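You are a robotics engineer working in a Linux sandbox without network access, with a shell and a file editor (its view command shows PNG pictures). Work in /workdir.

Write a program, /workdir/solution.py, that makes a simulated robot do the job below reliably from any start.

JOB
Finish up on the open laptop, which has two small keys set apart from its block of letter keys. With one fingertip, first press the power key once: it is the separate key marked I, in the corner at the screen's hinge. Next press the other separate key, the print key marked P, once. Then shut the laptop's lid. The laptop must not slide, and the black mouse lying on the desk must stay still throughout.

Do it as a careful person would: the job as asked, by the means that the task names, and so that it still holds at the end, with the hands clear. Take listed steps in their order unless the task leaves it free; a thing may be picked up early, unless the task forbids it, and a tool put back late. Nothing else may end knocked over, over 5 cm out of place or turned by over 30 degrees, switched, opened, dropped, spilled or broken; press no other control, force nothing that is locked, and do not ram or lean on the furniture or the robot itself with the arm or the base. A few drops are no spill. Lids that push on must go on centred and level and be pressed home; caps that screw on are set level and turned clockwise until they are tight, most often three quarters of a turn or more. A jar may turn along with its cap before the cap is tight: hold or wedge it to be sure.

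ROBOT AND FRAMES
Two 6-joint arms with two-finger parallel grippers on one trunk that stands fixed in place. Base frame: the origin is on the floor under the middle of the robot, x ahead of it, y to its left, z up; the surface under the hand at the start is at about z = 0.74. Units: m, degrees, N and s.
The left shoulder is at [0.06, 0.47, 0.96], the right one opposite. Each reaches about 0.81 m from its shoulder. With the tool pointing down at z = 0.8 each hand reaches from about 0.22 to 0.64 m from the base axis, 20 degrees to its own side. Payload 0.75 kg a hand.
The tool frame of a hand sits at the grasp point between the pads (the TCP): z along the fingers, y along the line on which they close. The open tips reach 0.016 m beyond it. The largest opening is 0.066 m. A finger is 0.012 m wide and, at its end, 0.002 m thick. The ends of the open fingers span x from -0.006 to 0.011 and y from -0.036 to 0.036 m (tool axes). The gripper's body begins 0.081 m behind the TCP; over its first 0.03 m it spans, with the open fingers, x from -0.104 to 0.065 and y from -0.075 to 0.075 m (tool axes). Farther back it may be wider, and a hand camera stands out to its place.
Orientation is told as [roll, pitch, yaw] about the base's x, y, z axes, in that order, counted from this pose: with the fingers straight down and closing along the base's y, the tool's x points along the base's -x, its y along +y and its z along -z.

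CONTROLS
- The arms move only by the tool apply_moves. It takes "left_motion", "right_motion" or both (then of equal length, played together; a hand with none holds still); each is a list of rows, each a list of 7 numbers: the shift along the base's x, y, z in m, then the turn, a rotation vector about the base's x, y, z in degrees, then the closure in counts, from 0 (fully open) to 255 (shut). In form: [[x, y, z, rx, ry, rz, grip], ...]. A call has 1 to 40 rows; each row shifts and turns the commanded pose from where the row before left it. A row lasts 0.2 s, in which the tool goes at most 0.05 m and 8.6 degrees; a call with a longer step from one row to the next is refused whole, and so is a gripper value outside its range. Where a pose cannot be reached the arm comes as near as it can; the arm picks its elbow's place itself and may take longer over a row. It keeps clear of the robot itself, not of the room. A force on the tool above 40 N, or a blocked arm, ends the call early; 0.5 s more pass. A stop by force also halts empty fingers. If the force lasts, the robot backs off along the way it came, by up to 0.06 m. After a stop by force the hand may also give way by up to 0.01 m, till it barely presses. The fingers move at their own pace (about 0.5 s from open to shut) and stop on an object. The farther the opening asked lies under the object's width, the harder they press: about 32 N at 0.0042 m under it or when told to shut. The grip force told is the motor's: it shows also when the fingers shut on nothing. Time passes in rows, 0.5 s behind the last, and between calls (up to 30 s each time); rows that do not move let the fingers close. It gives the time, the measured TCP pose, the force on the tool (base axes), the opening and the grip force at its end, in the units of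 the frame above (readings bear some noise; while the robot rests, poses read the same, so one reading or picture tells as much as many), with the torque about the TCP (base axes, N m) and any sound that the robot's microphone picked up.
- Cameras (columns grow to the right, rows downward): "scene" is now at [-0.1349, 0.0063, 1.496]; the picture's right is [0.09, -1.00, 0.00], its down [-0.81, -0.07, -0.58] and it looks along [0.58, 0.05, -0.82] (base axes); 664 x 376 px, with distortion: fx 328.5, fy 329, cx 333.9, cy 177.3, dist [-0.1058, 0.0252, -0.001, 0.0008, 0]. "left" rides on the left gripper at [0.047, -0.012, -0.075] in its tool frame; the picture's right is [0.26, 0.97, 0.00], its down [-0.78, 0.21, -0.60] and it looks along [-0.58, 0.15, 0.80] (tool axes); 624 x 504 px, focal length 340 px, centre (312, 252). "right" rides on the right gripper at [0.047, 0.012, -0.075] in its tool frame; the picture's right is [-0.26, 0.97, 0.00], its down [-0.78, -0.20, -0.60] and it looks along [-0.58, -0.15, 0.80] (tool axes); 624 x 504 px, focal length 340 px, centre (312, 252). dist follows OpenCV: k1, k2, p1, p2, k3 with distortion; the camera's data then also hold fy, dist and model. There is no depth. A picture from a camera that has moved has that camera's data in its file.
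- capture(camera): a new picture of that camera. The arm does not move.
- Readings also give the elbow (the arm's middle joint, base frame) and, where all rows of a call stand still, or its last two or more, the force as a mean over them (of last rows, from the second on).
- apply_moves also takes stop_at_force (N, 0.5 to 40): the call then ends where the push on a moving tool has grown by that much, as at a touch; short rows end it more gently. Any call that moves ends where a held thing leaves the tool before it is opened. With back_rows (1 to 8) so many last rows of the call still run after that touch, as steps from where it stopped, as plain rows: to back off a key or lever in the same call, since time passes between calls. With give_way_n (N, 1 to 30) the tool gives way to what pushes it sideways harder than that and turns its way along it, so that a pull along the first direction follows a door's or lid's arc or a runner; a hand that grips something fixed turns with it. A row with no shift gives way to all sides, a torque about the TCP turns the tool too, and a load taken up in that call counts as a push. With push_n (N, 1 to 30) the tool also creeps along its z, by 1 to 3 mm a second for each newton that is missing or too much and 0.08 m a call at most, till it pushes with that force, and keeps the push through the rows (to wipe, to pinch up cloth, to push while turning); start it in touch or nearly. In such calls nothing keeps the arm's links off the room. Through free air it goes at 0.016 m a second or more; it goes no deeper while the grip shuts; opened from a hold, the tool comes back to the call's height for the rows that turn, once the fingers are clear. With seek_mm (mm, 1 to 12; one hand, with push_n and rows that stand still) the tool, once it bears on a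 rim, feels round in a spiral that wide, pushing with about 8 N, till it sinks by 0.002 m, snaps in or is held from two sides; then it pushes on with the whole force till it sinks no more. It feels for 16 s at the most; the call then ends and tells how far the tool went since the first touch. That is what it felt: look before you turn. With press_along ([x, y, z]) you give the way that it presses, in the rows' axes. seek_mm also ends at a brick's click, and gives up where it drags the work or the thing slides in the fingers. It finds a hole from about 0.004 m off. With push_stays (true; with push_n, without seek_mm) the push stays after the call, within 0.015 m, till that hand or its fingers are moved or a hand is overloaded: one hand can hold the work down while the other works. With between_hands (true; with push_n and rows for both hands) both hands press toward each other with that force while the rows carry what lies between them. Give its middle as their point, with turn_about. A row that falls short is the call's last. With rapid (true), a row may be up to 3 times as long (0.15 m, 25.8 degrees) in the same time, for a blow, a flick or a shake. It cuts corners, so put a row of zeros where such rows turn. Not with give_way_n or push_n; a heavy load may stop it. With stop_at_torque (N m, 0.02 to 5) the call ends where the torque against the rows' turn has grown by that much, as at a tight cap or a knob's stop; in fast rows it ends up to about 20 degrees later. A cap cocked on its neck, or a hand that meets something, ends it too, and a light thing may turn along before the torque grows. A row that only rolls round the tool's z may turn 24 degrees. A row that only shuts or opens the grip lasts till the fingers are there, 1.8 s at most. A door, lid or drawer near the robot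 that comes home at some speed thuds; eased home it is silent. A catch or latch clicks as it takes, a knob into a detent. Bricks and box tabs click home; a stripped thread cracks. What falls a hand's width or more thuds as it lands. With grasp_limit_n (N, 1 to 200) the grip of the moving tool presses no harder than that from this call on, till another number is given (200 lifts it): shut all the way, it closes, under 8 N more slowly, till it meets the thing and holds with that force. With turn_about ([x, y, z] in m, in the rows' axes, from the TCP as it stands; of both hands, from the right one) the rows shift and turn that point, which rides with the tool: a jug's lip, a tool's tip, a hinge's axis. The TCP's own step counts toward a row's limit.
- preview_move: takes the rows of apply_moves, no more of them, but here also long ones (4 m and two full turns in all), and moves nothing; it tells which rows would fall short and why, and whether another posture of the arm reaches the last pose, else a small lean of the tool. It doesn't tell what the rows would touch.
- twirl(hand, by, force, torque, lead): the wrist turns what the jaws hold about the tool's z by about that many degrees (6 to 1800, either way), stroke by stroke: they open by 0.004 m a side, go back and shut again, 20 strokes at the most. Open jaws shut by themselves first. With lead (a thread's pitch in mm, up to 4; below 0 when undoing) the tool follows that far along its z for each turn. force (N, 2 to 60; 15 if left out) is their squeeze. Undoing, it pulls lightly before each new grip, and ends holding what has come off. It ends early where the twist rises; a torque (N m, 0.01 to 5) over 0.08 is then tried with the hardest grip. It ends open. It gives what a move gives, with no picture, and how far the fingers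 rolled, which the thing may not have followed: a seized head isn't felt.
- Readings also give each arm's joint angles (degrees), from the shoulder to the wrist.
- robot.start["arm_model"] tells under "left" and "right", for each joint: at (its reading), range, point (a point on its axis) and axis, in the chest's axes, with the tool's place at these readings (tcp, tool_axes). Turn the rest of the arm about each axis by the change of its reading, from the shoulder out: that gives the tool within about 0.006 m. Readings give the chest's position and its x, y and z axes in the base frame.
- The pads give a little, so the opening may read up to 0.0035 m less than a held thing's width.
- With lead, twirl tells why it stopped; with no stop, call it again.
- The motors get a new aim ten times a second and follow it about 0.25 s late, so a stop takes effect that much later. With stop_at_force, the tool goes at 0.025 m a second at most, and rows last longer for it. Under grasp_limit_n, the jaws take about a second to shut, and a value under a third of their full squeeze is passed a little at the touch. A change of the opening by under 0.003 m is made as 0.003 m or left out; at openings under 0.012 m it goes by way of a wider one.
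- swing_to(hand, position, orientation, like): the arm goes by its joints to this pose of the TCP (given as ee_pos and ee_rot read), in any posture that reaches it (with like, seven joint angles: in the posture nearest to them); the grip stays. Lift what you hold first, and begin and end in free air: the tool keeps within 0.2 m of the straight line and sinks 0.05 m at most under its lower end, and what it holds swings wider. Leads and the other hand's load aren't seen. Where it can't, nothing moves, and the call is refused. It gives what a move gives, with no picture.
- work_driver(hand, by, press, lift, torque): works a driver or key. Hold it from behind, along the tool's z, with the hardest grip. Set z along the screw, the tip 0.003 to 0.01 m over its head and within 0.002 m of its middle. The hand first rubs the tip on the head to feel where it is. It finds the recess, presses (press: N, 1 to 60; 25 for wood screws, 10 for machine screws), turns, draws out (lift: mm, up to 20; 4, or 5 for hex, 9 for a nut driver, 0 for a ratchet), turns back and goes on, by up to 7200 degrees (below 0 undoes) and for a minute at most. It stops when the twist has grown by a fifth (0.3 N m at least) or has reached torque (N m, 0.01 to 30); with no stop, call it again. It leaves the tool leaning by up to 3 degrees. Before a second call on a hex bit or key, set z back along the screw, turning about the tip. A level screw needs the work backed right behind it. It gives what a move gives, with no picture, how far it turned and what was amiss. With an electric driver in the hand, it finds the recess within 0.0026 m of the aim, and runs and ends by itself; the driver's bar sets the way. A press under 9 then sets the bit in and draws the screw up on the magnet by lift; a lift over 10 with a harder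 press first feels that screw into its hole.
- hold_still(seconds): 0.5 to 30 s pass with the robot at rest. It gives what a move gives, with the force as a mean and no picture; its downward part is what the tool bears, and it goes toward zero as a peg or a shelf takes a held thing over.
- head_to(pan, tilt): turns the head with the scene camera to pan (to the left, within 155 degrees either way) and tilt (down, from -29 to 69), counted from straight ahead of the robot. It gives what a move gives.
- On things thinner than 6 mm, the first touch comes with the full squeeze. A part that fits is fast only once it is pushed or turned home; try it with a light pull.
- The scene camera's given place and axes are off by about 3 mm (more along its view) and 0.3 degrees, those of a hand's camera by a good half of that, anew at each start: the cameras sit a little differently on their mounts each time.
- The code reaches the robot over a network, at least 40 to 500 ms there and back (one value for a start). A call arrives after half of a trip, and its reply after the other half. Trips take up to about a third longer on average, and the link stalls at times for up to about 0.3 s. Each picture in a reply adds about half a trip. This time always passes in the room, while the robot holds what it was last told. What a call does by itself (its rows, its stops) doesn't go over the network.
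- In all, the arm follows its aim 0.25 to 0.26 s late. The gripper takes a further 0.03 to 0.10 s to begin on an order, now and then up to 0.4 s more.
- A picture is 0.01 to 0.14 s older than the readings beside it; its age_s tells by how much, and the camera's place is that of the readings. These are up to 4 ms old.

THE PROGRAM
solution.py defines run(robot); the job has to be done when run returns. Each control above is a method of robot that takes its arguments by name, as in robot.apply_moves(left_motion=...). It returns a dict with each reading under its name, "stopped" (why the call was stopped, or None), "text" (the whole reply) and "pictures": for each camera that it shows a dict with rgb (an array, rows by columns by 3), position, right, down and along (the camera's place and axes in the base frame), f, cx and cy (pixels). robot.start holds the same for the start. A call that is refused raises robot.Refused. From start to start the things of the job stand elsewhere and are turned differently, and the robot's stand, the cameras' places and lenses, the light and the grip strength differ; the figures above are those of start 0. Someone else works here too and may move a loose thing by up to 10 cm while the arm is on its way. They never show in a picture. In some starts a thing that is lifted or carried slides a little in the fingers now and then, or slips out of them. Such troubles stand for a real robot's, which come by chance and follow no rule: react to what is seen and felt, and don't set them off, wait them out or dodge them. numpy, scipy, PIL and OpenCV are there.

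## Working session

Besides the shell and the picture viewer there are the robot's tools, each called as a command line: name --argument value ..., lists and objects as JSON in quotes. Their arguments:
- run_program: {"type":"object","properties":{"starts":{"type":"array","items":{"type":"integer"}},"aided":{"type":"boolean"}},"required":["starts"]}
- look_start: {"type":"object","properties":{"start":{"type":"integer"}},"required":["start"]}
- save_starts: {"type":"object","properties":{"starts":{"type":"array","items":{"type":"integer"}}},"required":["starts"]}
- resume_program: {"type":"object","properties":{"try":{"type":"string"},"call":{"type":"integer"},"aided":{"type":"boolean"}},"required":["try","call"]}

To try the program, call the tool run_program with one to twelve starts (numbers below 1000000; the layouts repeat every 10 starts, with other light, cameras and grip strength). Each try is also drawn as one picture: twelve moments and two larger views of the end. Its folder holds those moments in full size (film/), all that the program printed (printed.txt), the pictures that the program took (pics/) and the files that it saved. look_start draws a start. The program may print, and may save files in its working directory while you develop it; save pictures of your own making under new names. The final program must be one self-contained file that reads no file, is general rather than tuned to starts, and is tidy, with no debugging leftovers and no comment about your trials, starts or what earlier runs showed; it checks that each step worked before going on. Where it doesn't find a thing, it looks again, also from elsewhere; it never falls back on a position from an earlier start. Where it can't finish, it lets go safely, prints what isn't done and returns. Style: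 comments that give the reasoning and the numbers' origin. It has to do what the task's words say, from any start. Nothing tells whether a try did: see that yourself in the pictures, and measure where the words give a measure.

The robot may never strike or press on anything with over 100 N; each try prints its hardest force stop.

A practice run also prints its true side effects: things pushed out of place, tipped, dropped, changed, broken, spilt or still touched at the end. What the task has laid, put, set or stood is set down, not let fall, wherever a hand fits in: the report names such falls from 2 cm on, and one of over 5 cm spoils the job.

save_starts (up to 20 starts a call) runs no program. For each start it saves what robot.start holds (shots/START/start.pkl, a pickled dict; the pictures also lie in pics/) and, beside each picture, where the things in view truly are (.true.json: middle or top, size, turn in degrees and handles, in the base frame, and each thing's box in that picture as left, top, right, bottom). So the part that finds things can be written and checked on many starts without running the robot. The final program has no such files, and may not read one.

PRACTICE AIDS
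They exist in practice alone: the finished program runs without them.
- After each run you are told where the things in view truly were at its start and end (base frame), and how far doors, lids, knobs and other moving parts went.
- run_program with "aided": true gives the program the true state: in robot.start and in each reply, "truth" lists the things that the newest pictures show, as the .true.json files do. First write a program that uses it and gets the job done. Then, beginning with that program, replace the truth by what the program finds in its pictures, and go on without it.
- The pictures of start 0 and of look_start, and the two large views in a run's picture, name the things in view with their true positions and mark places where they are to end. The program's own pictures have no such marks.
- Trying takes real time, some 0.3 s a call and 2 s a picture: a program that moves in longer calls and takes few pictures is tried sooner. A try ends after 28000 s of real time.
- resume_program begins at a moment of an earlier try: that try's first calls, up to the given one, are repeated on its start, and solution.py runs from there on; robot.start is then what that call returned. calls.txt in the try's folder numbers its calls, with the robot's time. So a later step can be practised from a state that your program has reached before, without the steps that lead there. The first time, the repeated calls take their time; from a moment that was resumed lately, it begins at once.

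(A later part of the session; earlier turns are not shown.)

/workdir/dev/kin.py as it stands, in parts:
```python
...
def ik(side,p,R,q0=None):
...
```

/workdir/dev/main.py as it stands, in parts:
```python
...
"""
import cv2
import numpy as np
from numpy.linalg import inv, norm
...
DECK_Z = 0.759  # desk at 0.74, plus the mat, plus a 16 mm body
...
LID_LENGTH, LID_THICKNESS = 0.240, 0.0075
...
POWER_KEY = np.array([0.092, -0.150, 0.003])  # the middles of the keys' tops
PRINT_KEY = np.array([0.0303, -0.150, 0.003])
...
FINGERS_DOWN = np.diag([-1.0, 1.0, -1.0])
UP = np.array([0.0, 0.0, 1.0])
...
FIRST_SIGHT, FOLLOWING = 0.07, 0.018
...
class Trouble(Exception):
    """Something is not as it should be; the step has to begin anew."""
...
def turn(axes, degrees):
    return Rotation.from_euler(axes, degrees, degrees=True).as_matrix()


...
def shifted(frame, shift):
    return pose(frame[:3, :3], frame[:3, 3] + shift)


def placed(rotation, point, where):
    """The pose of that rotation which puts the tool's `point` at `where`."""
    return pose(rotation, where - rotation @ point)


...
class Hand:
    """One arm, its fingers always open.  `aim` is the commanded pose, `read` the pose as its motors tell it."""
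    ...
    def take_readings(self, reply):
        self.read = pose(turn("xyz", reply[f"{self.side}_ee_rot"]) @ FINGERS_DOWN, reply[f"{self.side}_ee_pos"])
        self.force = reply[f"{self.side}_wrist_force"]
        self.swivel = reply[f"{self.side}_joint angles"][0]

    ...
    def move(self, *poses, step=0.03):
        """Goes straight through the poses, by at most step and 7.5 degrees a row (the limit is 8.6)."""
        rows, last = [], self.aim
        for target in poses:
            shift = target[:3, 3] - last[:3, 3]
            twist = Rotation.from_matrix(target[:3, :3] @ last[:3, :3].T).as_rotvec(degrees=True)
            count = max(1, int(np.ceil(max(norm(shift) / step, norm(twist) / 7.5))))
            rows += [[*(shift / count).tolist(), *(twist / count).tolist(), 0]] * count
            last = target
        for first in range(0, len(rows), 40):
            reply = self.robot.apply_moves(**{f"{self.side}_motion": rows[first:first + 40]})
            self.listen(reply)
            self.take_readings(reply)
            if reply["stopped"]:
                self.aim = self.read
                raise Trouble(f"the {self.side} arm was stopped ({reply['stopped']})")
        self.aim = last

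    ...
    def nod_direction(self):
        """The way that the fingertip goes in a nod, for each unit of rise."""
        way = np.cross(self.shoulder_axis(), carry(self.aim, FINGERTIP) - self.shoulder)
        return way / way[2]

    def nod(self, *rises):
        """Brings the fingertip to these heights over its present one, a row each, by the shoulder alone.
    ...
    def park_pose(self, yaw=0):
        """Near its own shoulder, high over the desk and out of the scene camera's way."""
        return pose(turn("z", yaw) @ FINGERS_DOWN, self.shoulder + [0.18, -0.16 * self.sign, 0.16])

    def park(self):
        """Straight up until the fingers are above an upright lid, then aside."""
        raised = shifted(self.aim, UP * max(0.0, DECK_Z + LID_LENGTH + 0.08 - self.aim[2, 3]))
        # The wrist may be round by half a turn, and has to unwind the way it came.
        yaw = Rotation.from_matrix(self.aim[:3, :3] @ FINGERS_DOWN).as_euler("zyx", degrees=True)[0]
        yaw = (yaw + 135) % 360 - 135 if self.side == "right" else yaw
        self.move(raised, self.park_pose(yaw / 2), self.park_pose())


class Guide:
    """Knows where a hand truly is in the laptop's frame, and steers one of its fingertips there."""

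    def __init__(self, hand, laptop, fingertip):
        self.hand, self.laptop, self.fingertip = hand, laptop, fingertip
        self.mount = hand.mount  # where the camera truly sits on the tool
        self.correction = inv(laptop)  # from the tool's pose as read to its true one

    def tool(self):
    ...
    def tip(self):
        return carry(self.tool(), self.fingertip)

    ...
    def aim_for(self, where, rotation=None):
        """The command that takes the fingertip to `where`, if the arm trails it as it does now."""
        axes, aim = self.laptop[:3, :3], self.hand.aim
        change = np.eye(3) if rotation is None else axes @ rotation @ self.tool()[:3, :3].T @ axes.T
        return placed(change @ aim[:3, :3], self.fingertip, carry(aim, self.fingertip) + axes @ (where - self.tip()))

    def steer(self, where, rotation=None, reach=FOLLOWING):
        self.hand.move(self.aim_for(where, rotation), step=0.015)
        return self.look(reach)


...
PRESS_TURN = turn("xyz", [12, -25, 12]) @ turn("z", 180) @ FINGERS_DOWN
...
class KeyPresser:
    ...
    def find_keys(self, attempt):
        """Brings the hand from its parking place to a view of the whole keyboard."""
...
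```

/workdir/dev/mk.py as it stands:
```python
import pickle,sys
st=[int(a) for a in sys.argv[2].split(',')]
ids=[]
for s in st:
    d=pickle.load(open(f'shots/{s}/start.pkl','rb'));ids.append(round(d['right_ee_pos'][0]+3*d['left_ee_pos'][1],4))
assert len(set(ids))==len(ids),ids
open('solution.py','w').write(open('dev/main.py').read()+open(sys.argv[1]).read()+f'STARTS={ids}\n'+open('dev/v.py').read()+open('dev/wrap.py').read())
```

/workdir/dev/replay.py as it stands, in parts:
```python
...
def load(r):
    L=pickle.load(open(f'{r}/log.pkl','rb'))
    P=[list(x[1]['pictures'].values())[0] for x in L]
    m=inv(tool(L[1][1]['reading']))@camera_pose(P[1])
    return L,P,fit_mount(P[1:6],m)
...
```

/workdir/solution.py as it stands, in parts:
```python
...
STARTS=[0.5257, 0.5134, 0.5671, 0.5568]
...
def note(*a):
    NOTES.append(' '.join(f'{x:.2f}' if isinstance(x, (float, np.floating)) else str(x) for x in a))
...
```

```bash
cd /workdir && cat dev/kin.py; python - <<'E'
import pickle,numpy as np
np.set_printoptions(precision=3,suppress=True)
d=pickle.load(open('shots/0/start.pkl','rb'))
for k,v in d['arm_model']['right'].items(): print(k,np.array(v))
for s in range(0,20):
    d=pickle.load(open(f'shots/{s}/start.pkl','rb'));print(s,d['chest position'],d['arm_model']['right']['point'][1], d['arm_model']['left']['point'][1])
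E
cat runs/027_start2/calls.txt | head -30
```

```text
import pickle,numpy as np
from scipy.spatial.transform import Rotation as Ro
from scipy.optimize import least_squares
d=pickle.load(open('/workdir/shots/0/start.pkl','rb'))
R0=np.diag([-1.,1,-1])
def fk(side,q):
    m=d['arm_model'][side]
    R=np.eye(3);t=np.zeros(3);pts=[]
    for a,p,ax,qq in zip(m['at'],m['point'],m['axis'],q):
        p=np.array(p);ax=np.array(ax)
        pts.append(R@p+t+[0,0,.96])
        if np.linalg.norm(ax)<.1: continue
        r=Ro.from_rotvec(ax/np.linalg.norm(ax)*np.radians(qq-a)).as_matrix()
        t=R@(p-r@p)+t;R=R@r
    return R@np.array(m['tcp'])+t+[0,0,.96],R@np.array(m['tool_axes']).T,pts
def ik(side,p,R,q0=None):
    m=d['arm_model'][side]
    idx=[0,1,3,4,5,6]
    q0=np.array(m['at'] if q0 is None else q0,float)
    lo=np.array(m['range'])[idx,0];hi=np.array(m['range'])[idx,1]
    def f(x):
        q=q0.copy();q[idx]=x
        pp,RR,_=fk(side,q)
        return np.r_[(pp-p)*1000,Ro.from_matrix(RR@R.T).as_rotvec()*200]
    s=least_squares(f,np.clip(q0[idx],lo+1e-3,hi-1e-3),bounds=(lo,hi))
    q=q0.copy();q[idx]=s.x
    return q,np.linalg.norm(s.fun)
def rpy(r,p,y): return Ro.from_euler('xyz',[r,p,y],degrees=True).as_matrix()@R0
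if __name__=='__main__':
    np.set_printoptions(precision=3,suppress=True,linewidth=150)
    for key in ([.472,-.07,.762],[.522,-.07,.762],[.472,-.02,.762],[.41,-.12,.762]):
      for yaw in (0,90,135,160,180):
        for rx,ry in((12,-22),(-12,-22)):
            R=Ro.from_euler('xy',[rx,ry],degrees=True).as_matrix()@rpy(0,0,yaw)
            q,e=ik('right',np.array(key)-R@[0,0,.016],R,[45,0,0,90,0,60,45-yaw])
            print(key,yaw,rx,ry,q.round(0),round(e,1))
at [ 60.15  16.95   0.    54.38   0.02 109.28  60.09]
range [[-175.  175.]
 [-104.   70.]
 [   0.    0.]
 [   2.  178.]
 [-175.  175.]
 [-105.  126.]
 [-175.  175.]]
point [[ 0.06  -0.47  -0.048]
 [ 0.06  -0.47   0.   ]
 [ 0.06  -0.47   0.   ]
 [ 0.132 -0.345  0.27 ]
 [ 0.226 -0.18   0.334]
 [ 0.273 -0.098  0.366]
 [ 0.273 -0.099  0.261]]
axis [[ 0.     0.     1.   ]
 [-0.867  0.498  0.   ]
 [ 0.     0.     0.   ]
 [-0.867  0.498  0.   ]
 [ 0.471  0.822  0.32 ]
 [-0.867  0.498  0.   ]
 [-0.006 -0.009 -1.   ]]
slides [False False False False False False False]
tcp [ 0.272 -0.1    0.166]
tool_axes [[-1.    -0.001  0.005]
 [-0.001  1.    -0.009]
 [-0.005 -0.009 -1.   ]]
0 [0.0001, 0.0001, 0.96] [0.06, -0.47, 0.0] [0.06, 0.47, 0.0]
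1 [-0.0001, -0.0001, 0.9599] [0.06, -0.47, 0.0] [0.06, 0.47, 0.0]
2 [0.0, 0.0002, 0.9601] [0.06, -0.47, 0.0] [0.06, 0.47, 0.0]
3 [-0.0001, -0.0, 0.96] [0.06, -0.47, 0.0] [0.06, 0.47, 0.0]
4 [-0.0001, 0.0, 0.96] [0.06, -0.47, 0.0] [0.06, 0.47, 0.0]
5 [0.0001, -0.0, 0.96] [0.06, -0.47, 0.0] [0.06, 0.47, 0.0]
6 [-0.0002, -0.0, 0.9601] [0.06, -0.47, 0.0] [0.06, 0.47, 0.0]
7 [0.0001, -0.0001, 0.96] [0.06, -0.47, 0.0] [0.06, 0.47, 0.0]
8 [-0.0001, 0.0, 0.96] [0.06, -0.47, 0.0] [0.06, 0.47, 0.0]
9 [-0.0, -0.0002, 0.9599] [0.06, -0.47, 0.0] [0.06, 0.47, 0.0]
10 [0.0, -0.0001, 0.96] [0.06, -0.47, 0.0] [0.06, 0.47, 0.0]
11 [-0.0001, -0.0, 0.9599] [0.06, -0.47, 0.0] [0.06, 0.47, 0.0]
12 [0.0001, -0.0001, 0.96] [0.06, -0.47, 0.0] [0.06, 0.47, 0.0]
13 [-0.0, 0.0, 0.96] [0.06, -0.47, 0.0] [0.06, 0.47, 0.0]
14 [0.0, -0.0001, 0.96] [0.06, -0.47, 0.0] [0.06, 0.47, 0.0]
15 [-0.0, 0.0, 0.96] [0.06, -0.47, 0.0] [0.06, 0.47, 0.0]
16 [-0.0001, -0.0, 0.9602] [0.06, -0.47, 0.0] [0.06, 0.47, 0.0]
17 [0.0002, -0.0001, 0.96] [0.06, -0.47, 0.0] [0.06, 0.47, 0.0]
18 [-0.0001, 0.0, 0.96] [0.06, -0.47, 0.0] [0.06, 0.47, 0.0]
19 [-0.0001, -0.0001, 0.9601] [0.06, -0.47, 0.0] [0.06, 0.47, 0.0]
1 2.7 s apply_moves
2 5.3 s apply_moves
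3 5.6 s capture
4 6.7 s capture
5 8.9 s apply_moves
6 9.2 s capture
7 11.3 s apply_moves
8 11.6 s capture
9 14.0 s apply_moves
10 14.2 s capture
11 17.1 s apply_moves
12 17.5 s capture
13 18.1 s capture
14 21.7 s apply_moves
15 22.0 s capture
16 24.1 s apply_moves
17 24.3 s capture
18 25.8 s apply_moves
19 26.0 s capture
20 27.4 s apply_moves
21 28.5 s apply_moves
22 29.9 s apply_moves
23 33.5 s apply_moves
24 34.9 s apply_moves
25 35.8 s apply_moves
26 37.0 s apply_moves
27 38.5 s apply_moves
28 41.3 s apply_moves
29 42.7 s apply_moves
30 44.1 s apply_moves
```

```bash
cd /workdir && cat > dev/sing.py <<'E'
import sys; sys.path.insert(0,'dev')
from kin import *
import main as M
np.set_printoptions(precision=0,suppress=True,linewidth=150)
lays={'0':(.38,.08),'2':(.38,.03),'4':(.43,.08),'8':(.38,.13),'x':(.38,-.02),'y':(.33,.03)}
for rot in ([12,-25,12],[12,-20,12],[12,-15,12],[12,-10,12]):
  R=M.turn('xyz',rot)@M.turn('z',180)@M.FINGERS_DOWN
  print(rot)
  for n,(x,y) in lays.items():
    out=[]
    for key,offs in ((M.POWER_KEY,[[-.07,0,.27],[-.04,0,.14],[-.012,0,.075],[0,0,0]]),(M.PRINT_KEY,[[-.04,0,.14],[-.012,0,.075],[0,0,.075],[0,0,0]])):
      for o in offs:
        T=M.placed(R,M.FINGERTIP,np.array([x,y,.759])+key+o)
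        q,e=ik('right',T[:3,3],T[:3,:3],[45,0,0,90,0,60,-130])
        out.append(f'{q[4]:4.0f}/{q[5]:3.0f}/{q[6]:4.0f}'+('!' if e>1 else ' '))
    print(' ',n,*out)
E
python dev/sing.py
```

```text
[12, -25, 12]
  0   -9/ 64/-137    -9/ 43/-137    -9/ 36/-139   -10/ 27/-138   -14/ 41/-127   -15/ 32/-128   -14/ 32/-130   -19/ 23/-124 
  2   -7/ 60/-141    -7/ 39/-142    -6/ 30/-144    -8/ 21/-144   -13/ 36/-131   -14/ 27/-132   -12/ 27/-135   -20/ 16/-126 
  4   -6/ 67/-143    -6/ 47/-144    -5/ 40/-146    -5/ 33/-146   -10/ 43/-135   -10/ 35/-137    -9/ 36/-139   -12/ 26/-136 
  8  -10/ 70/-135   -10/ 49/-134   -10/ 42/-136   -11/ 35/-135   -15/ 46/-125   -15/ 38/-126   -14/ 39/-128   -18/ 30/-123 
  x   -4/ 58/-147    -4/ 35/-149    -2/ 26/-152    -2/ 16/-153   -10/ 33/-137   -10/ 22/-139    -8/ 23/-142   -18/ 11/-133 
  y  -10/ 59/-134   -12/ 37/-133   -12/ 27/-135   -17/ 17/-130   -18/ 36/-121   -21/ 25/-120   -19/ 25/-123   -34/ 15/-107 
[12, -20, 12]
  0   -4/ 71/-140    -4/ 50/-141    -3/ 42/-144    -3/ 34/-145    -7/ 46/-133    -7/ 38/-135    -6/ 38/-137    -8/ 28/-135 
  2   -3/ 66/-144    -2/ 45/-146    -0/ 37/-149     0/ 28/-151    -6/ 42/-137    -5/ 33/-140    -4/ 33/-142    -5/ 22/-140 
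  4   -2/ 75/-145    -1/ 54/-147    -0/ 48/-149     0/ 41/-151    -4/ 49/-140    -3/ 41/-142    -3/ 42/-144    -3/ 33/-143 
  8   -5/ 78/-137    -5/ 56/-138    -4/ 49/-140    -4/ 42/-140    -8/ 52/-130    -8/ 44/-132    -7/ 45/-134    -9/ 35/-132 
  x   -1/ 64/-149     1/ 42/-153     3/ 33/-157     5/ 24/-160    -3/ 39/-143    -1/ 29/-147    -0/ 29/-150    -1/ 18/-149 
  y   -5/ 65/-137    -5/ 42/-139    -4/ 33/-142    -4/ 23/-143    -9/ 41/-129   -10/ 30/-131    -8/ 31/-133   -13/ 19/-128 
[12, -15, 12]
  0   -0/ 77/-141     1/ 56/-144     2/ 50/-147     2/ 42/-149    -2/ 52/-137    -1/ 44/-140    -0/ 45/-142    -0/ 35/-142 
  2    1/ 73/-145     2/ 52/-149     4/ 44/-153     5/ 36/-155    -0/ 48/-142     1/ 39/-146     2/ 40/-147     2/ 29/-148 
  4    1/ 84/-146     2/ 62/-149     3/ 56/-151     4/ 49/-153     0/ 55/-143     1/ 48/-146     2/ 50/-147     2/ 40/-148 
  8   -1/ 86/-138    -1/ 63/-140     0/ 57/-143     1/ 49/-144    -3/ 57/-134    -2/ 50/-136    -2/ 51/-138    -2/ 41/-137 
  x    3/ 70/-150     5/ 49/-155     6/ 41/-159     9/ 31/-163     2/ 45/-148     4/ 35/-152     5/ 36/-154     7/ 25/-156 
  y   -1/ 70/-140     0/ 48/-143     2/ 40/-147     3/ 30/-149    -3/ 45/-134    -2/ 36/-138    -1/ 36/-140    -1/ 25/-140 
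[12, -10, 12]
  0    3/ 85/-142     4/ 63/-146     5/ 57/-149     6/ 49/-151     3/ 58/-140     4/ 50/-144     4/ 51/-145     5/ 41/-146 
  2    4/ 79/-146     6/ 59/-151     7/ 52/-155     8/ 43/-157     4/ 54/-145     6/ 45/-149     6/ 47/-150     7/ 36/-152 
  4    4/ 94/-145     5/ 70/-150     6/ 65/-152     6/ 58/-154     4/ 62/-145     5/ 56/-148     5/ 57/-149     6/ 48/-150 
  8    2/ 97/-138     3/ 71/-142     4/ 65/-145     4/ 58/-146     2/ 63/-136     3/ 56/-139     3/ 58/-141     3/ 48/-141 
  x    5/ 76/-151     7/ 55/-157     9/ 48/-161    11/ 39/-164     6/ 51/-151     8/ 42/-156     8/ 43/-157    10/ 32/-160 
  y    3/ 76/-141     4/ 54/-146     6/ 47/-150     8/ 37/-153     2/ 51/-139     4/ 42/-143     5/ 42/-145     6/ 31/-147 
```

```bash
cd /workdir && python - <<'E'
import pickle,glob
for f in sorted(glob.glob('runs/027_*/log.pkl')):
    L=pickle.load(open(f,'rb'))
    print(f,len(L))
    seen=set()
    for c,r in L:
        t=r['reading'].get('text','')
        for l in t.split('\n'):
            k=l.split(':')[0]
            if k not in seen:
                seen.add(k); 
                if not any(k.startswith(p) for p in ('left_','right_','chest','time','head')): print('   ',l[:250])
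print(L[-1][1]['reading'].keys())
print(L[-1][1]['reading']['text'])
E
ls runs/027_start2; du -sh runs; df -h /workdir | tail -1
```

```text
runs/027_start12/log.pkl 9
    right joints allow a turn about the tool's z of: [310.0, -40.0]
    stops so far: 1, the hardest at 40 N
    right hand out of reach, approached as far as the arm can: row 1 (row 1: the arm can't take that pose from this posture; short by 0.01 m and 3.0 degrees)
runs/027_start2/log.pkl 9
    right joints allow a turn about the tool's z of: [310.0, -40.0]
    right hand out of reach, approached as far as the arm can: row 1 (row 1: the arm can't take that pose from this posture; short by 0.011 m and 3.0 degrees)
runs/027_start22/log.pkl 16
    right joints allow a turn about the tool's z of: [180.0, -180.0]
    stops so far: 1, the hardest at 40 N
    right hand out of reach, approached as far as the arm can: row 4 (row 4: the arm can't take that pose from this posture; short by 0.006 m and 5.0 degrees)
runs/027_start32/log.pkl 9
    right joints allow a turn about the tool's z of: [310.0, -40.0]
    right hand out of reach, approached as far as the arm can: row 1 (row 1: the arm can't take that pose from this posture; short by 0.009 m and 2.0 degrees)
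dict_keys(['stopped', 'text', 'time', 'left_ee_pos', 'left_ee_rot', 'left_wrist_force', 'left_moment', 'left_gripper_width', 'left_finger_force', 'left_joint angles', 'left_elbow', 'right_ee_pos', 'right_ee_rot', 'right_wrist_force', 'right_moment', 'right_gripper_width', 'right_finger_force', 'right_joint angles', 'right_elbow', "right joints allow a turn about the tool's z of", 'chest position', 'chest axes', 'head pan, tilt'])
time: 160.4
left_ee_pos: [0.2392, 0.311, 1.1244]
left_ee_rot: [-0.6, 0.0, 0.2]
left_wrist_force: [-0.4, -0.1, -0.1]
left_moment: [-0.01, 0.01, 0.01]
left_gripper_width: 0.0659
left_finger_force: 0.0
left_joint angles: [41.2, -21.6, 0.0, 99.3, 0.5, 101.9, 41.4]
left_elbow: [0.019, 0.506, 1.261]
right_ee_pos: [0.4052, -0.0929, 0.9958]
right_ee_rot: [-20.1, 35.3, -172.3]
right_wrist_force: [-9.4, -10.0, -2.0]
right_moment: [-0.3, 0.14, -0.05]
right_gripper_width: 0.0659
right_finger_force: 0.1
right_joint angles: [50.0, 8.1, 0.0, 101.3, -12.2, 31.6, -136.0]
right_elbow: [0.1249, -0.3931, 1.2491]
right joints allow a turn about the tool's z of: [310.0, -40.0]
chest position: [-0.0002, 0.0, 0.9599]
chest axes: [[1.0, 0.0, 0.0], [0.0, 1.0, 0.0], [0.0, 0.0, 1.0]]
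head pan, tilt: [-11.7, 43.4]
calls.txt
film
film.png
log.pkl
notes.txt
pics
printed.txt
solution.py
2.2G	runs
/dev/vda        252G  3.7G   78G   5% /
```

```bash
cd /workdir && python - <<'E'
s=open('dev/main.py').read()
s=s.replace('''            if reply["stopped"]:
                self.aim = self.read
                raise Trouble(f"the {self.side} arm was stopped ({reply['stopped']})")
''','''            if reply["stopped"] or "out of reach" in reply["text"]:
                self.aim = self.read
                raise Trouble(f"the {self.side} arm fell short ({reply['stopped'] or 'out of reach'})")
''')
old=s[s.index('    def park(self):'):s.index('class Guide:')]
s=s.replace(old,'''    def park(self):
        """Straight up until the fingers are above an upright lid, then aside by the joints, which renews the aim."""
        rise = DECK_Z + LID_LENGTH + 0.09 - self.aim[2, 3]
        if rise > 0:
            with suppress(Trouble):  # far out, the arm may not rise quite so high
                self.move(shifted(self.aim, rise * UP))
        self.aim = self.park_pose()
        self.take_readings(self.robot.swing_to(hand=self.side, position=self.aim[:3, 3].tolist(), orientation=[0, 0, 0],
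                                               like=self.robot.start[f"{self.side}_joint angles"]))


''')
s=s.replace('import cv2\n','from contextlib import suppress\n\nimport cv2\n')
open('dev/main.py','w').write(s)
E
cat > dev/exp28.py <<'E'

def run(robot):
    global PRESS_TURN
    hands = left, hand = Hand(robot, "left"), Hand(robot, "right")
    for h in hands:
        h.park()
    note('PARK', robot.last['time'], robot.last['right_ee_pos'], robot.last['right_ee_rot'], robot.last['right_joint angles'])
    BASE = PRESS_TURN
    P = KeyPresser(hand); P.find_keys(0); G = P.guide
    VARIANTS = PLAN[STARTS.index(round(robot.start['right_ee_pos'][0] + 3 * robot.start['left_ee_pos'][1], 4))]
    rng = np.random.default_rng(int(robot.start['right_ee_pos'][0] * 1e4))
    def T(n, k='now', d=np.nan): return {t['name']: t for t in robot.last.get('truth', [])}.get(n, {}).get(k, d)
    fresh = True
    for name, opt in VARIANTS:
        ROT = turn("xyz", opt.get('rot', [12, -25, 12])) @ turn("z", 180) @ FINGERS_DOWN
        nm = 'laptop power key' if opt.get('key') == 'I' else 'laptop print key'
        key = (POWER_KEY if opt.get('key') == 'I' else PRINT_KEY)
        fresh = True
        for k in range(opt['count']):
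            try:
                if G is None:
                    hand.park(); P.find_keys(0); G = P.guide; fresh = True
                if fresh or k % 8 == 0:
                    if fresh: G.steer(key + [-0.04, 0, 0.14], ROT, FIRST_SIGHT)
                    G.steer(key + [-0.012, 0, 0.075], ROT); G.steer(key + [0, 0, 0.045])
                    robot.log[:] = robot.log[-1:]; fresh = False
                box = opt['boxes'][k % len(opt['boxes'])]
                off = np.r_[rng.uniform(*box[0]), rng.uniform(*box[1]), 0] / 1000
                slant = G.laptop[:3, :3].T @ hand.nod_direction()
                hand.move(G.aim_for(key + off + slant * 0.018 + UP * 0.010), step=0.015)
                G.steer(key + off + slant * 0.018)
                hand.nod(*np.linspace(0, key[2] + 0.002 - G.tip()[2], 4)[1:])
                sn = list(opt['strokes'])[(k // len(opt['boxes'])) % len(opt['strokes'])]
                c0, l0 = hand.clicks, T('laptop lid'); p0 = (G.tip() - key) * 1e3; stop = 0
                try: hand.nod(*opt['strokes'][sn]((G.tip() - key)[2] + 0.0028))
                except Trouble as e: stop = 1; note('RES stop', e)
                c1, deep, p1 = hand.clicks, T(nm), (G.tip() - key) * 1e3
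                hand.nod(0.04, 0.075, 0.055)
                note('DAT', name, sn, *p0, *p1, deep * 1e3, c1 - c0, hand.clicks - c1, stop, l0, T('laptop lid'))
            except (Trouble, robot.Refused) as e:
                note('RES trouble', e); G = None
    t = robot.last['time']; hand.park()
    note('PARK', robot.last['time'] - t, robot.last['right_ee_pos'], robot.last['right_ee_rot'], robot.last['right_joint angles'])
def slow(over, step=0.001): return lambda now: np.linspace(0, -now - over, int(round((now + over) / step)) + 1)[1:]
def fast(over): return lambda now: [-now - over]
E
cat > dev/v.py <<'E'
S = dict(fast=fast(0.009))
C = ((-4.5, 1.5), (1.5, 7.5))
B = [C, ((-3, 0), (-7, -1)), C, ((-3, 0), (10, 16)), C, ((-14, -7), (3, 6)), C, ((4, 11), (3, 6)), C, C]
I = ('I', dict(strokes=S, count=30, key='I', boxes=B))
Pk = ('P15', dict(strokes=S, count=30, key='P', boxes=B, rot=[12, -15, 12]))
PLAN = [[I, Pk]] * 12
E
python dev/mk.py dev/exp28.py 0,1,2,3,4,5,6,7,8,9,14,18 && python -c "import ast;ast.parse(open('solution.py').read())"
```

```text
(no output)
```

run_program --starts '[0,1,2,3,4,5,6,7,8,9,14,18]' --aided true

```text
start 0: the program ran to its end; ended at 422 s after 411 calls; force stops 0; side effects: none; picture: runs/028_start0/film.png
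truly, at the start (base frame, m): laptop power key middle [0.472, -0.07, 0.759], slid to -0.0 (shut 0.0, open 0.003); laptop print key middle [0.41, -0.07, 0.759], slid to -0.0 (shut 0.0, open 0.003); laptop lid middle [0.524, 0.08, 0.88], turned to 100.2 degrees (shut 0.0, open 105.0); mouse middle [0.397, -0.207, 0.76], turned 130.0 degrees; laptop middle [0.38, 0.08, 0.751], turned -90.0 degrees; desk mat middle [0.38, 0.0, 0.741], turned -90.0 degrees; laptop cord middle [0.513, 0.225, 0.745]
truly, at the end (base frame, m): laptop print key middle [0.411, -0.072, 0.759], slid to -0.0 (shut 0.0, open 0.003); laptop lid middle [0.535, 0.077, 0.878], turned to 105.0 degrees (shut 0.0, open 105.0); mouse middle [0.395, -0.212, 0.76], turned 131.0 degrees; newspaper middle [0.56, 0.52, 0.896], its own corners [[0.436, 0.712, 0.896], [0.429, 0.332, 0.896], [0.684, 0.328, 0.897], [0.691, 0.708, 0.897]], 100% lying open; brush water cup middle [0.515, -0.365, 0.781], turned 0.0 degrees
truly, parts that move: laptop power key slides from 0 (shut) to 3 (open) mm: -0 at the start, -0 to 3 on the way, -0 at the end; laptop print key slides from 0 (shut) to 3 (open) mm: -0 at the start, -0 to 3 on the way, -0 at the end; laptop lid turns from 0 (shut) to 105 (open) degrees: 100.2 at the start, 100.2 to 105 on the way, 105 at the end; scanner lid turns from 0 (shut) to 70 (open) degrees: -0 at the start, -0 to -0 on the way, -0 at the end

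start 1: the program ran to its end; ended at 389 s after 411 calls; force stops 0; side effects: none; picture: runs/028_start1/film.png
truly, at the start (base frame, m): laptop power key middle [0.472, -0.07, 0.759], slid to -0.0 (shut 0.0, open 0.003); laptop print key middle [0.41, -0.07, 0.759], slid to -0.0 (shut 0.0, open 0.003); laptop lid middle [0.524, 0.08, 0.88], turned to 100.2 degrees (shut 0.0, open 105.0); mouse middle [0.467, -0.17, 0.76], turned 19.0 degrees; desk mat middle [0.38, 0.0, 0.741], turned -90.0 degrees; laptop middle [0.38, 0.08, 0.751], turned -90.0 degrees
truly, at the end (base frame, m): laptop print key middle [0.409, -0.072, 0.759], slid to -0.0 (shut 0.0, open 0.003); laptop lid middle [0.533, 0.077, 0.878], turned to 105.0 degrees (shut 0.0, open 105.0); mouse middle [0.464, -0.176, 0.76], turned 17.0 degrees; brush water cup middle [0.515, -0.365, 0.781], turned 0.0 degrees; newspaper middle [0.56, 0.52, 0.896], its own corners [[0.436, 0.712, 0.896], [0.429, 0.332, 0.896], [0.684, 0.328, 0.897], [0.691, 0.708, 0.897]], 100% lying open
truly, parts that move: laptop power key slides from 0 (shut) to 3 (open) mm: -0 at the start, -0 to 3 on the way, -0 at the end; laptop print key slides from 0 (shut) to 3 (open) mm: -0 at the start, -0 to 3 on the way, -0 at the end; laptop lid turns from 0 (shut) to 105 (open) degrees: 100.2 at the start, 100.2 to 105 on the way, 105 at the end

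start 2: the program ran to its end; ended at 539 s after 472 calls; force stops 1, the hardest at 40 N; side effects: none; picture: runs/028_start2/film.png
truly, at the start (base frame, m): laptop power key middle [0.472, -0.12, 0.759], slid to -0.0 (shut 0.0, open 0.003); laptop print key middle [0.41, -0.12, 0.759], slid to -0.0 (shut 0.0, open 0.003); laptop lid middle [0.524, 0.03, 0.88], turned to 100.2 degrees (shut 0.0, open 105.0); mouse middle [0.464, -0.258, 0.76], turned -166.0 degrees; laptop middle [0.38, 0.03, 0.751], turned -90.0 degrees; desk mat middle [0.38, -0.05, 0.741], turned -90.0 degrees; laptop cord middle [0.513, 0.175, 0.745]
truly, at the end (base frame, m): laptop power key middle [0.471, -0.122, 0.759], slid to -0.0 (shut 0.0, open 0.003); laptop print key middle [0.409, -0.121, 0.759], slid to -0.0 (shut 0.0, open 0.003); laptop lid middle [0.534, 0.028, 0.878], turned to 105.0 degrees (shut 0.0, open 105.0); mouse middle [0.461, -0.263, 0.76], turned -168.0 degrees; newspaper middle [0.56, 0.47, 0.896], its own corners [[0.436, 0.662, 0.896], [0.429, 0.282, 0.896], [0.684, 0.278, 0.897], [0.691, 0.658, 0.897]], 100% lying open; scanner lid middle [0.574, 0.474, 0.89], turned to -0.0 degrees (shut 0.0, open 70.0); sheet of paper middle [0.57, 0.505, 0.897], its own corners [[0.484, 0.665, 0.897], [0.448, 0.37, 0.897], [0.656, 0.345, 0.896], [0.692, 0.64, 0.896]], 100% lying open; printer output tray middle [0.42, 0.505, 0.761], slid to 0.075 (shut 0.0, open 0.085)
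truly, parts that move: laptop power key slides from 0 (shut) to 3 (open) mm: -0 at the start, -0 to 3 on the way, -0 at the end; laptop print key slides from 0 (shut) to 3 (open) mm: -0 at the start, -0 to 3 on the way, -0 at the end; laptop lid turns from 0 (shut) to 105 (open) degrees: 100.2 at the start, 100.2 to 105 on the way, 105 at the end; scanner lid turns from 0 (shut) to 70 (open) degrees: -0 at the start, -0 to -0 on the way, -0 at the end; printer output tray slides from 0 (shut) to 85 (open) mm: 75 at the start, 75 to 75 on the way, 75 at the end

start 3: the program ran to its end; ended at 459 s after 430 calls; force stops 1, the hardest at 40 N; side effects: none; picture: runs/028_start3/film.png
truly, at the start (base frame, m): laptop power key middle [0.472, -0.07, 0.759], slid to -0.0 (shut 0.0, open 0.003); laptop print key middle [0.41, -0.07, 0.759], slid to -0.0 (shut 0.0, open 0.003); laptop lid middle [0.524, 0.08, 0.88], turned to 100.1 degrees (shut 0.0, open 105.0); mouse middle [0.319, -0.184, 0.76], turned 131.0 degrees; laptop middle [0.38, 0.08, 0.751], turned -90.0 degrees; desk mat middle [0.38, 0.0, 0.741], turned -90.0 degrees; laptop cord middle [0.513, 0.225, 0.745]
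truly, at the end (base frame, m): laptop print key middle [0.41, -0.072, 0.759], slid to -0.0 (shut 0.0, open 0.003); laptop lid middle [0.534, 0.077, 0.878], turned to 105.0 degrees (shut 0.0, open 105.0); mouse middle [0.32, -0.189, 0.76], turned 133.0 degrees; brush water cup middle [0.515, -0.365, 0.781], turned 0.0 degrees; newspaper middle [0.56, 0.52, 0.896], its own corners [[0.436, 0.712, 0.896], [0.429, 0.332, 0.896], [0.684, 0.328, 0.897], [0.691, 0.708, 0.897]], 100% lying open
truly, parts that move: laptop power key slides from 0 (shut) to 3 (open) mm: -0 at the start, -0 to 3 on the way, -0 at the end; laptop print key slides from 0 (shut) to 3 (open) mm: -0 at the start, -0 to 3 on the way, -0 at the end; laptop lid turns from 0 (shut) to 105 (open) degrees: 100.1 at the start, 100.1 to 105 on the way, 105 at the end; card reader five key slides from 0 (shut) to 3 (open) mm: -0 at the start, -0 to -0 on the way, -0 at the end

start 4: the program ran to its end; ended at 374 s after 411 calls; force stops 1, the hardest at 40 N; side effects: none; picture: runs/028_start4/film.png
truly, at the start (base frame, m): laptop power key middle [0.522, -0.07, 0.759], slid to -0.0 (shut 0.0, open 0.003); laptop print key middle [0.46, -0.07, 0.759], slid to -0.0 (shut 0.0, open 0.003); laptop lid middle [0.574, 0.08, 0.88], turned to 100.2 degrees (shut 0.0, open 105.0); mouse middle [0.501, -0.194, 0.76], turned 63.0 degrees; laptop middle [0.43, 0.08, 0.751], turned -90.0 degrees; desk mat middle [0.43, 0.0, 0.741], turned -90.0 degrees
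truly, at the end (base frame, m): laptop lid middle [0.578, 0.069, 0.878], turned to 105.0 degrees (shut 0.0, open 105.0); mouse middle [0.496, -0.202, 0.76], turned 61.0 degrees
truly, parts that move: laptop power key slides from 0 (shut) to 3 (open) mm: -0 at the start, -0 to 3 on the way, -0 at the end; laptop print key slides from 0 (shut) to 3 (open) mm: -0 at the start, -0 to 3 on the way, -0 at the end; laptop lid turns from 0 (shut) to 105 (open) degrees: 100.2 at the start, 100.2 to 105 on the way, 105 at the end

start 5: the program ran to its end; ended at 400 s after 411 calls; force stops 0; side effects: none; picture: runs/028_start5/film.png
truly, at the start (base frame, m): laptop power key middle [0.472, -0.07, 0.759], slid to -0.0 (shut 0.0, open 0.003); laptop print key middle [0.41, -0.07, 0.759], slid to -0.0 (shut 0.0, open 0.003); laptop lid middle [0.524, 0.08, 0.88], turned to 100.1 degrees (shut 0.0, open 105.0); mouse middle [0.334, -0.213, 0.76], turned 178.0 degrees; laptop middle [0.38, 0.08, 0.751], turned -90.0 degrees; desk mat middle [0.38, 0.0, 0.741], turned -90.0 degrees; laptop cord middle [0.513, 0.225, 0.745]
truly, at the end (base frame, m): laptop power key middle [0.47, -0.073, 0.759], slid to -0.0 (shut 0.0, open 0.003); laptop print key middle [0.408, -0.073, 0.759], slid to -0.0 (shut 0.0, open 0.003); laptop lid middle [0.533, 0.076, 0.878], turned to 105.0 degrees (shut 0.0, open 105.0); mouse middle [0.335, -0.216, 0.76], turned 177.0 degrees; brush water cup middle [0.515, -0.365, 0.781], turned 0.0 degrees; newspaper middle [0.56, 0.52, 0.896], its own corners [[0.436, 0.712, 0.896], [0.429, 0.332, 0.896], [0.684, 0.328, 0.897], [0.691, 0.708, 0.897]], 100% lying open
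truly, parts that move: laptop power key slides from 0 (shut) to 3 (open) mm: -0 at the start, -0 to 3 on the way, -0 at the end; laptop print key slides from 0 (shut) to 3 (open) mm: -0 at the start, -0 to 3 on the way, -0 at the end; laptop lid turns from 0 (shut) to 105 (open) degrees: 100.1 at the start, 100.1 to 105 on the way, 105 at the end

start 6: the program ran to its end; ended at 569 s after 436 calls; force stops 1, the hardest at 40 N; side effects: none; picture: runs/028_start6/film.png
truly, at the start (base frame, m): laptop power key middle [0.472, -0.12, 0.759], slid to -0.0 (shut 0.0, open 0.003); laptop print key middle [0.41, -0.12, 0.759], slid to -0.0 (shut 0.0, open 0.003); laptop lid middle [0.524, 0.03, 0.88], turned to 100.1 degrees (shut 0.0, open 105.0); mouse middle [0.351, -0.281, 0.76], turned 107.0 degrees; laptop middle [0.38, 0.03, 0.751], turned -90.0 degrees; desk mat middle [0.38, -0.05, 0.741], turned -90.0 degrees; laptop cord middle [0.513, 0.175, 0.745]
truly, at the end (base frame, m): laptop print key middle [0.412, -0.12, 0.759], slid to -0.0 (shut 0.0, open 0.003); laptop lid middle [0.535, 0.031, 0.878], turned to 105.0 degrees (shut 0.0, open 105.0); mouse middle [0.361, -0.281, 0.76], turned 110.0 degrees; newspaper middle [0.56, 0.47, 0.896], its own corners [[0.436, 0.662, 0.896], [0.429, 0.282, 0.896], [0.684, 0.278, 0.897], [0.691, 0.658, 0.897]], 100% lying open; scanner lid middle [0.574, 0.474, 0.89], turned to -0.0 degrees (shut 0.0, open 70.0); sheet of paper middle [0.57, 0.505, 0.897], its own corners [[0.484, 0.665, 0.897], [0.448, 0.37, 0.897], [0.656, 0.345, 0.896], [0.692, 0.64, 0.896]], 100% lying open; printer output tray middle [0.42, 0.505, 0.761], slid to 0.075 (shut 0.0, open 0.085); brush water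 cup middle [0.515, -0.415, 0.781], turned 0.0 degrees
truly, parts that move: laptop power key slides from 0 (shut) to 3 (open) mm: -0 at the start, -0 to 3 on the way, -0 at the end; laptop print key slides from 0 (shut) to 3 (open) mm: -0 at the start, -0 to 3 on the way, -0 at the end; laptop lid turns from 0 (shut) to 105 (open) degrees: 100.1 at the start, 100.1 to 105 on the way, 105 at the end; scanner lid turns from 0 (shut) to 70 (open) degrees: -0 at the start, -0 to -0 on the way, -0 at the end; printer output tray slides from 0 (shut) to 85 (open) mm: 75 at the start, 75 to 75 on the way, 75 at the end; card reader zero key slides from 0 (shut) to 3 (open) mm: -0 at the start, -0 to -0 on the way, -0 at the end; card reader enter key slides from 0 (shut) to 3 (open) mm: -0 at the start, -0 to -0 on the way, -0 at the end; card reader eight key slides from 0 (shut) to 3 (open) mm: -0 at the start, -0 to -0 on the way, -0 at the end

start 7: the program ran to its end; ended at 358 s after 411 calls; force stops 0; side effects: none; picture: runs/028_start7/film.png
truly, at the start (base frame, m): laptop power key middle [0.472, -0.07, 0.759], slid to -0.0 (shut 0.0, open 0.003); laptop print key middle [0.41, -0.07, 0.759], slid to -0.0 (shut 0.0, open 0.003); laptop lid middle [0.524, 0.08, 0.88], turned to 100.1 degrees (shut 0.0, open 105.0); mouse middle [0.327, -0.163, 0.76], turned 81.0 degrees; laptop middle [0.38, 0.08, 0.751], turned -90.0 degrees; desk mat middle [0.38, 0.0, 0.741], turned -90.0 degrees; laptop cord middle [0.513, 0.225, 0.745]
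truly, at the end (base frame, m): laptop print key middle [0.41, -0.072, 0.759], slid to -0.0 (shut 0.0, open 0.003); laptop lid middle [0.534, 0.077, 0.878], turned to 105.0 degrees (shut 0.0, open 105.0); mouse middle [0.325, -0.167, 0.76], turned 79.0 degrees; newspaper middle [0.56, 0.52, 0.896], its own corners [[0.436, 0.712, 0.896], [0.429, 0.332, 0.896], [0.684, 0.328, 0.897], [0.691, 0.708, 0.897]], 100% lying open; brush water cup middle [0.515, -0.365, 0.781], turned 0.0 degrees
truly, parts that move: laptop power key slides from 0 (shut) to 3 (open) mm: -0 at the start, -0 to 3 on the way, -0 at the end; laptop print key slides from 0 (shut) to 3 (open) mm: -0 at the start, -0 to 3 on the way, -0 at the end; laptop lid turns from 0 (shut) to 105 (open) degrees: 100.1 at the start, 100.1 to 105 on the way, 105 at the end; card reader five key slides from 0 (shut) to 3 (open) mm: -0 at the start, -0 to -0 on the way, -0 at the end; card reader six key slides from 0 (shut) to 3 (open) mm: -0 at the start, -0 to -0 on the way, -0 at the end; card reader three key slides from 0 (shut) to 3 (open) mm: -0 at the start, -0 to -0 on the way, -0 at the end

start 8: the program ran to its end; ended at 403 s after 430 calls; force stops 1, the hardest at 40 N; side effects: none; picture: runs/028_start8/film.png
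truly, at the start (base frame, m): laptop power key middle [0.472, -0.02, 0.759], slid to -0.0 (shut 0.0, open 0.003); laptop print key middle [0.41, -0.02, 0.759], slid to -0.0 (shut 0.0, open 0.003); laptop lid middle [0.524, 0.13, 0.88], turned to 100.2 degrees (shut 0.0, open 105.0); mouse middle [0.335, -0.16, 0.76], turned -152.0 degrees; desk mat middle [0.38, 0.05, 0.741], turned -90.0 degrees; laptop middle [0.38, 0.13, 0.751], turned -90.0 degrees
truly, at the end (base frame, m): laptop print key middle [0.409, -0.023, 0.759], slid to -0.0 (shut 0.0, open 0.003); laptop lid middle [0.534, 0.125, 0.878], turned to 105.0 degrees (shut 0.0, open 105.0); mouse middle [0.328, -0.167, 0.76], turned -156.0 degrees; gift box lid middle [0.31, -0.54, 0.764], turned -82.0 degrees; laptop middle [0.381, 0.127, 0.751], turned -91.0 degrees; brush water cup middle [0.515, -0.315, 0.781], turned 0.0 degrees; gift box middle [0.31, -0.54, 0.754], turned -82.0 degrees
truly, parts that move: laptop power key slides from 0 (shut) to 3 (open) mm: -0 at the start, -0 to 3 on the way, -0 at the end; laptop print key slides from 0 (shut) to 3 (open) mm: -0 at the start, -0 to 3 on the way, -0 at the end; laptop lid turns from 0 (shut) to 105 (open) degrees: 100.2 at the start, 100.2 to 105 on the way, 105 at the end

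start 9: the program ran to its end; ended at 340 s after 411 calls; force stops 0; side effects: none; picture: runs/028_start9/film.png
truly, at the start (base frame, m): laptop power key middle [0.472, -0.07, 0.759], slid to -0.0 (shut 0.0, open 0.003); laptop print key middle [0.41, -0.07, 0.759], slid to -0.0 (shut 0.0, open 0.003); laptop lid middle [0.524, 0.08, 0.88], turned to 100.2 degrees (shut 0.0, open 105.0); mouse middle [0.482, -0.222, 0.76], turned -8.0 degrees; laptop middle [0.38, 0.08, 0.751], turned -90.0 degrees; desk mat middle [0.38, 0.0, 0.741], turned -90.0 degrees
truly, at the end (base frame, m): laptop print key middle [0.407, -0.072, 0.759], slid to -0.0 (shut 0.0, open 0.003); laptop lid middle [0.532, 0.077, 0.878], turned to 105.0 degrees (shut 0.0, open 105.0); mouse middle [0.477, -0.228, 0.76], turned -9.0 degrees; brush water cup middle [0.515, -0.365, 0.781], turned 0.0 degrees; newspaper middle [0.56, 0.52, 0.896], its own corners [[0.436, 0.712, 0.896], [0.429, 0.332, 0.896], [0.684, 0.328, 0.897], [0.691, 0.708, 0.897]], 100% lying open
truly, parts that move: laptop power key slides from 0 (shut) to 3 (open) mm: -0 at the start, -0 to 3 on the way, -0 at the end; laptop print key slides from 0 (shut) to 3 (open) mm: -0 at the start, -0 to 3 on the way, -0 at the end; laptop lid turns from 0 (shut) to 105 (open) degrees: 100.2 at the start, 100.2 to 105 on the way, 105 at the end

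start 14: the program ran to its end; ended at 433 s after 411 calls; force stops 0; side effects: none; picture: runs/028_start14/film.png
truly, at the start (base frame, m): laptop power key middle [0.522, -0.07, 0.759], slid to -0.0 (shut 0.0, open 0.003); laptop print key middle [0.46, -0.07, 0.759], slid to -0.0 (shut 0.0, open 0.003); laptop lid middle [0.574, 0.08, 0.88], turned to 100.2 degrees (shut 0.0, open 105.0); mouse middle [0.501, -0.194, 0.76], turned 63.0 degrees; laptop middle [0.43, 0.08, 0.751], turned -90.0 degrees; desk mat middle [0.43, 0.0, 0.741], turned -90.0 degrees; laptop cord middle [0.563, 0.225, 0.745]
truly, at the end (base frame, m): laptop print key middle [0.46, -0.072, 0.759], slid to -0.0 (shut 0.0, open 0.003); laptop lid middle [0.584, 0.078, 0.878], turned to 105.0 degrees (shut 0.0, open 105.0); mouse middle [0.501, -0.199, 0.76], turned 62.0 degrees
truly, parts that move: laptop power key slides from 0 (shut) to 3 (open) mm: -0 at the start, -0 to 3 on the way, -0 at the end; laptop print key slides from 0 (shut) to 3 (open) mm: -0 at the start, -0 to 3 on the way, -0 at the end; laptop lid turns from 0 (shut) to 105 (open) degrees: 100.2 at the start, 100.2 to 105 on the way, 105 at the end

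start 18: the program ran to its end; ended at 363 s after 411 calls; force stops 0; side effects: none; picture: runs/028_start18/film.png
truly, at the start (base frame, m): laptop power key middle [0.472, -0.02, 0.759], slid to -0.0 (shut 0.0, open 0.003); laptop print key middle [0.41, -0.02, 0.759], slid to -0.0 (shut 0.0, open 0.003); laptop lid middle [0.524, 0.13, 0.88], turned to 100.2 degrees (shut 0.0, open 105.0); mouse middle [0.335, -0.16, 0.76], turned -152.0 degrees; laptop middle [0.38, 0.13, 0.751], turned -90.0 degrees; desk mat middle [0.38, 0.05, 0.741], turned -90.0 degrees; laptop cord middle [0.513, 0.275, 0.745]; pattern sheet middle [0.46, 0.035, 0.74], its own corners [[0.562, -0.043, 0.74], [0.568, 0.105, 0.74], [0.358, 0.113, 0.74], [0.352, -0.035, 0.74]], 100% lying open
truly, at the end (base frame, m): laptop power key middle [0.468, -0.025, 0.759], slid to -0.0 (shut 0.0, open 0.003); laptop print key middle [0.406, -0.024, 0.759], slid to -0.0 (shut 0.0, open 0.003); laptop lid middle [0.532, 0.124, 0.878], turned to 105.0 degrees (shut 0.0, open 105.0); mouse middle [0.322, -0.166, 0.76], turned -157.0 degrees; gift box lid middle [0.31, -0.54, 0.764], turned -82.0 degrees; laptop middle [0.379, 0.127, 0.751], turned -91.0 degrees; brush water cup middle [0.515, -0.315, 0.781], turned 0.0 degrees; gift box middle [0.31, -0.54, 0.754], turned -82.0 degrees
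truly, parts that move: laptop power key slides from 0 (shut) to 3 (open) mm: -0 at the start, -0 to 3 on the way, -0 at the end; laptop print key slides from 0 (shut) to 3 (open) mm: -0 at the start, -0 to 3 on the way, -0 at the end; laptop lid turns from 0 (shut) to 105 (open) degrees: 100.2 at the start, 100.2 to 105 on the way, 105 at the end
```

```bash
cd /workdir && grep -h -E "RES|PARK" runs/028_*/notes.txt | cut -c1-170 | head -50; sed -i 's/S=24/S=17/' dev/plot.py; python dev/plot.py runs/028_* | grep -v -E "^  dlid|^ +[-0-9]" | cut -c1-200
```

```text
PARK 3.30 [0.2419, -0.3066, 1.1153] [-0.8, 1.1, 0.0] [41.9, -19.9, 0.0, 99.8, 0.1, 101.5, 41.8]
PARK 5.80 [0.2432, -0.3059, 1.1147] [-0.7, 0.7, 0.4] [41.9, -19.9, 0.0, 99.8, -0.1, 101.1, 41.4]
PARK 3.40 [0.2425, -0.3069, 1.1153] [-0.8, 0.9, 0.0] [41.8, -19.9, 0.0, 99.8, 0.0, 101.4, 41.7]
PARK 5.70 [0.2429, -0.3067, 1.1143] [-0.8, 0.9, 0.5] [41.7, -19.9, 0.0, 100.0, 0.0, 101.2, 41.2]
PARK 3.20 [0.2426, -0.3069, 1.115] [-1.0, 0.9, -0.1] [41.9, -19.9, 0.0, 99.8, -0.1, 101.5, 41.9]
PARK 5.90 [0.2434, -0.3059, 1.1149] [-0.7, 0.7, 0.7] [41.8, -19.8, 0.0, 99.8, 0.0, 101.0, 41.1]
PARK 2.90 [0.2412, -0.3069, 1.1152] [-1.0, 1.1, 0.0] [42.0, -19.9, 0.0, 99.8, 0.0, 101.6, 42.0]
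PARK 5.40 [0.2427, -0.3062, 1.1149] [-0.7, 0.7, 0.4] [41.9, -20.0, 0.0, 100.0, 0.0, 101.1, 41.5]
PARK 3.40 [0.2424, -0.3067, 1.1157] [-0.8, 0.9, -0.1] [41.8, -19.9, 0.0, 99.7, 0.0, 101.4, 41.8]
RES trouble the keys are not where they were last seen
RES trouble the keys are not where they were last seen
RES trouble the keys are not where they were last seen
RES trouble the keys are not where they were last seen
RES stop the right arm fell short (stopped in row 1 (right hand): the force on the tool passed its limit at 40 N (the readings are from after the stop); the commanded pos
PARK 6.00 [0.2428, -0.307, 1.1157] [-0.5, 0.6, 0.4] [41.7, -20.2, 0.0, 99.9, 0.1, 101.0, 41.3]
PARK 3.20 [0.2417, -0.3066, 1.116] [-0.8, 0.8, 0.2] [42.0, -20.0, 0.0, 99.8, 0.0, 101.4, 41.8]
RES trouble the right arm fell short (stopped in row 2 (right hand): the force on the tool passed its limit at 40 N (the readings are from after the stop); the commanded 
PARK 5.80 [0.2434, -0.3064, 1.1155] [-0.7, 0.7, 0.4] [41.7, -19.9, 0.0, 99.7, 0.0, 101.1, 41.3]
PARK 3.10 [0.2428, -0.3071, 1.115] [-0.9, 1.1, -0.1] [41.7, -19.8, 0.0, 99.7, 0.1, 101.5, 41.7]
RES stop the right arm fell short (stopped in row 1 (right hand): the force on the tool passed its limit at 40 N (the readings are from after the stop); the commanded pos
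PARK 5.60 [0.2437, -0.306, 1.1145] [-0.8, 0.7, 0.2] [41.8, -19.7, 0.0, 99.8, -0.1, 101.1, 41.6]
PARK 3.00 [0.242, -0.3065, 1.1157] [-0.5, 0.9, 0.0] [41.7, -20.1, 0.0, 99.9, 0.3, 101.3, 41.7]
PARK 5.60 [0.2429, -0.3062, 1.1153] [-0.7, 0.9, 0.4] [41.7, -19.9, 0.0, 99.8, 0.1, 101.2, 41.3]
PARK 3.80 [0.2425, -0.3068, 1.1159] [-0.9, 0.9, -0.1] [41.8, -19.9, 0.0, 99.7, -0.1, 101.5, 41.9]
RES trouble the right arm fell short (out of reach)
RES trouble the right arm fell short (stopped in row 2 (right hand): the force on the tool passed its limit at 40 N (the readings are from after the stop); the commanded 
PARK 6.30 [0.2432, -0.3067, 1.1151] [-0.5, 0.8, 0.5] [41.6, -20.0, 0.0, 99.9, 0.1, 101.1, 41.1]
PARK 3.00 [0.2422, -0.307, 1.1157] [-0.9, 1.0, 0.1] [41.8, -19.9, 0.0, 99.7, 0.0, 101.6, 41.7]
PARK 5.40 [0.2431, -0.3074, 1.1156] [-0.5, 0.7, 0.3] [41.5, -20.1, 0.0, 99.9, 0.1, 101.1, 41.2]
PARK 3.30 [0.2417, -0.3066, 1.115] [-0.7, 1.1, 0.1] [41.8, -20.0, 0.0, 99.9, 0.2, 101.4, 41.7]
RES trouble the right arm fell short (stopped in row 2 (right hand): the force on the tool passed its limit at 40 N (the readings are from after the stop); the commanded 
PARK 5.50 [0.2427, -0.3063, 1.1143] [-0.8, 0.7, 0.3] [41.9, -20.0, 0.0, 100.0, -0.1, 101.0, 41.6]
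PARK 2.90 [0.2422, -0.3071, 1.1151] [-1.0, 0.9, 0.0] [41.9, -19.9, 0.0, 99.8, -0.1, 101.5, 41.9]
PARK 5.50 [0.243, -0.3065, 1.1145] [-0.8, 0.7, 0.3] [41.9, -19.9, 0.0, 100.0, -0.1, 101.0, 41.5]
('I', 'fast') 354 clicked 240 multi 25 stops 0.0
('P15', 'fast') 358 clicked 278 multi 18 stops 2.0
```

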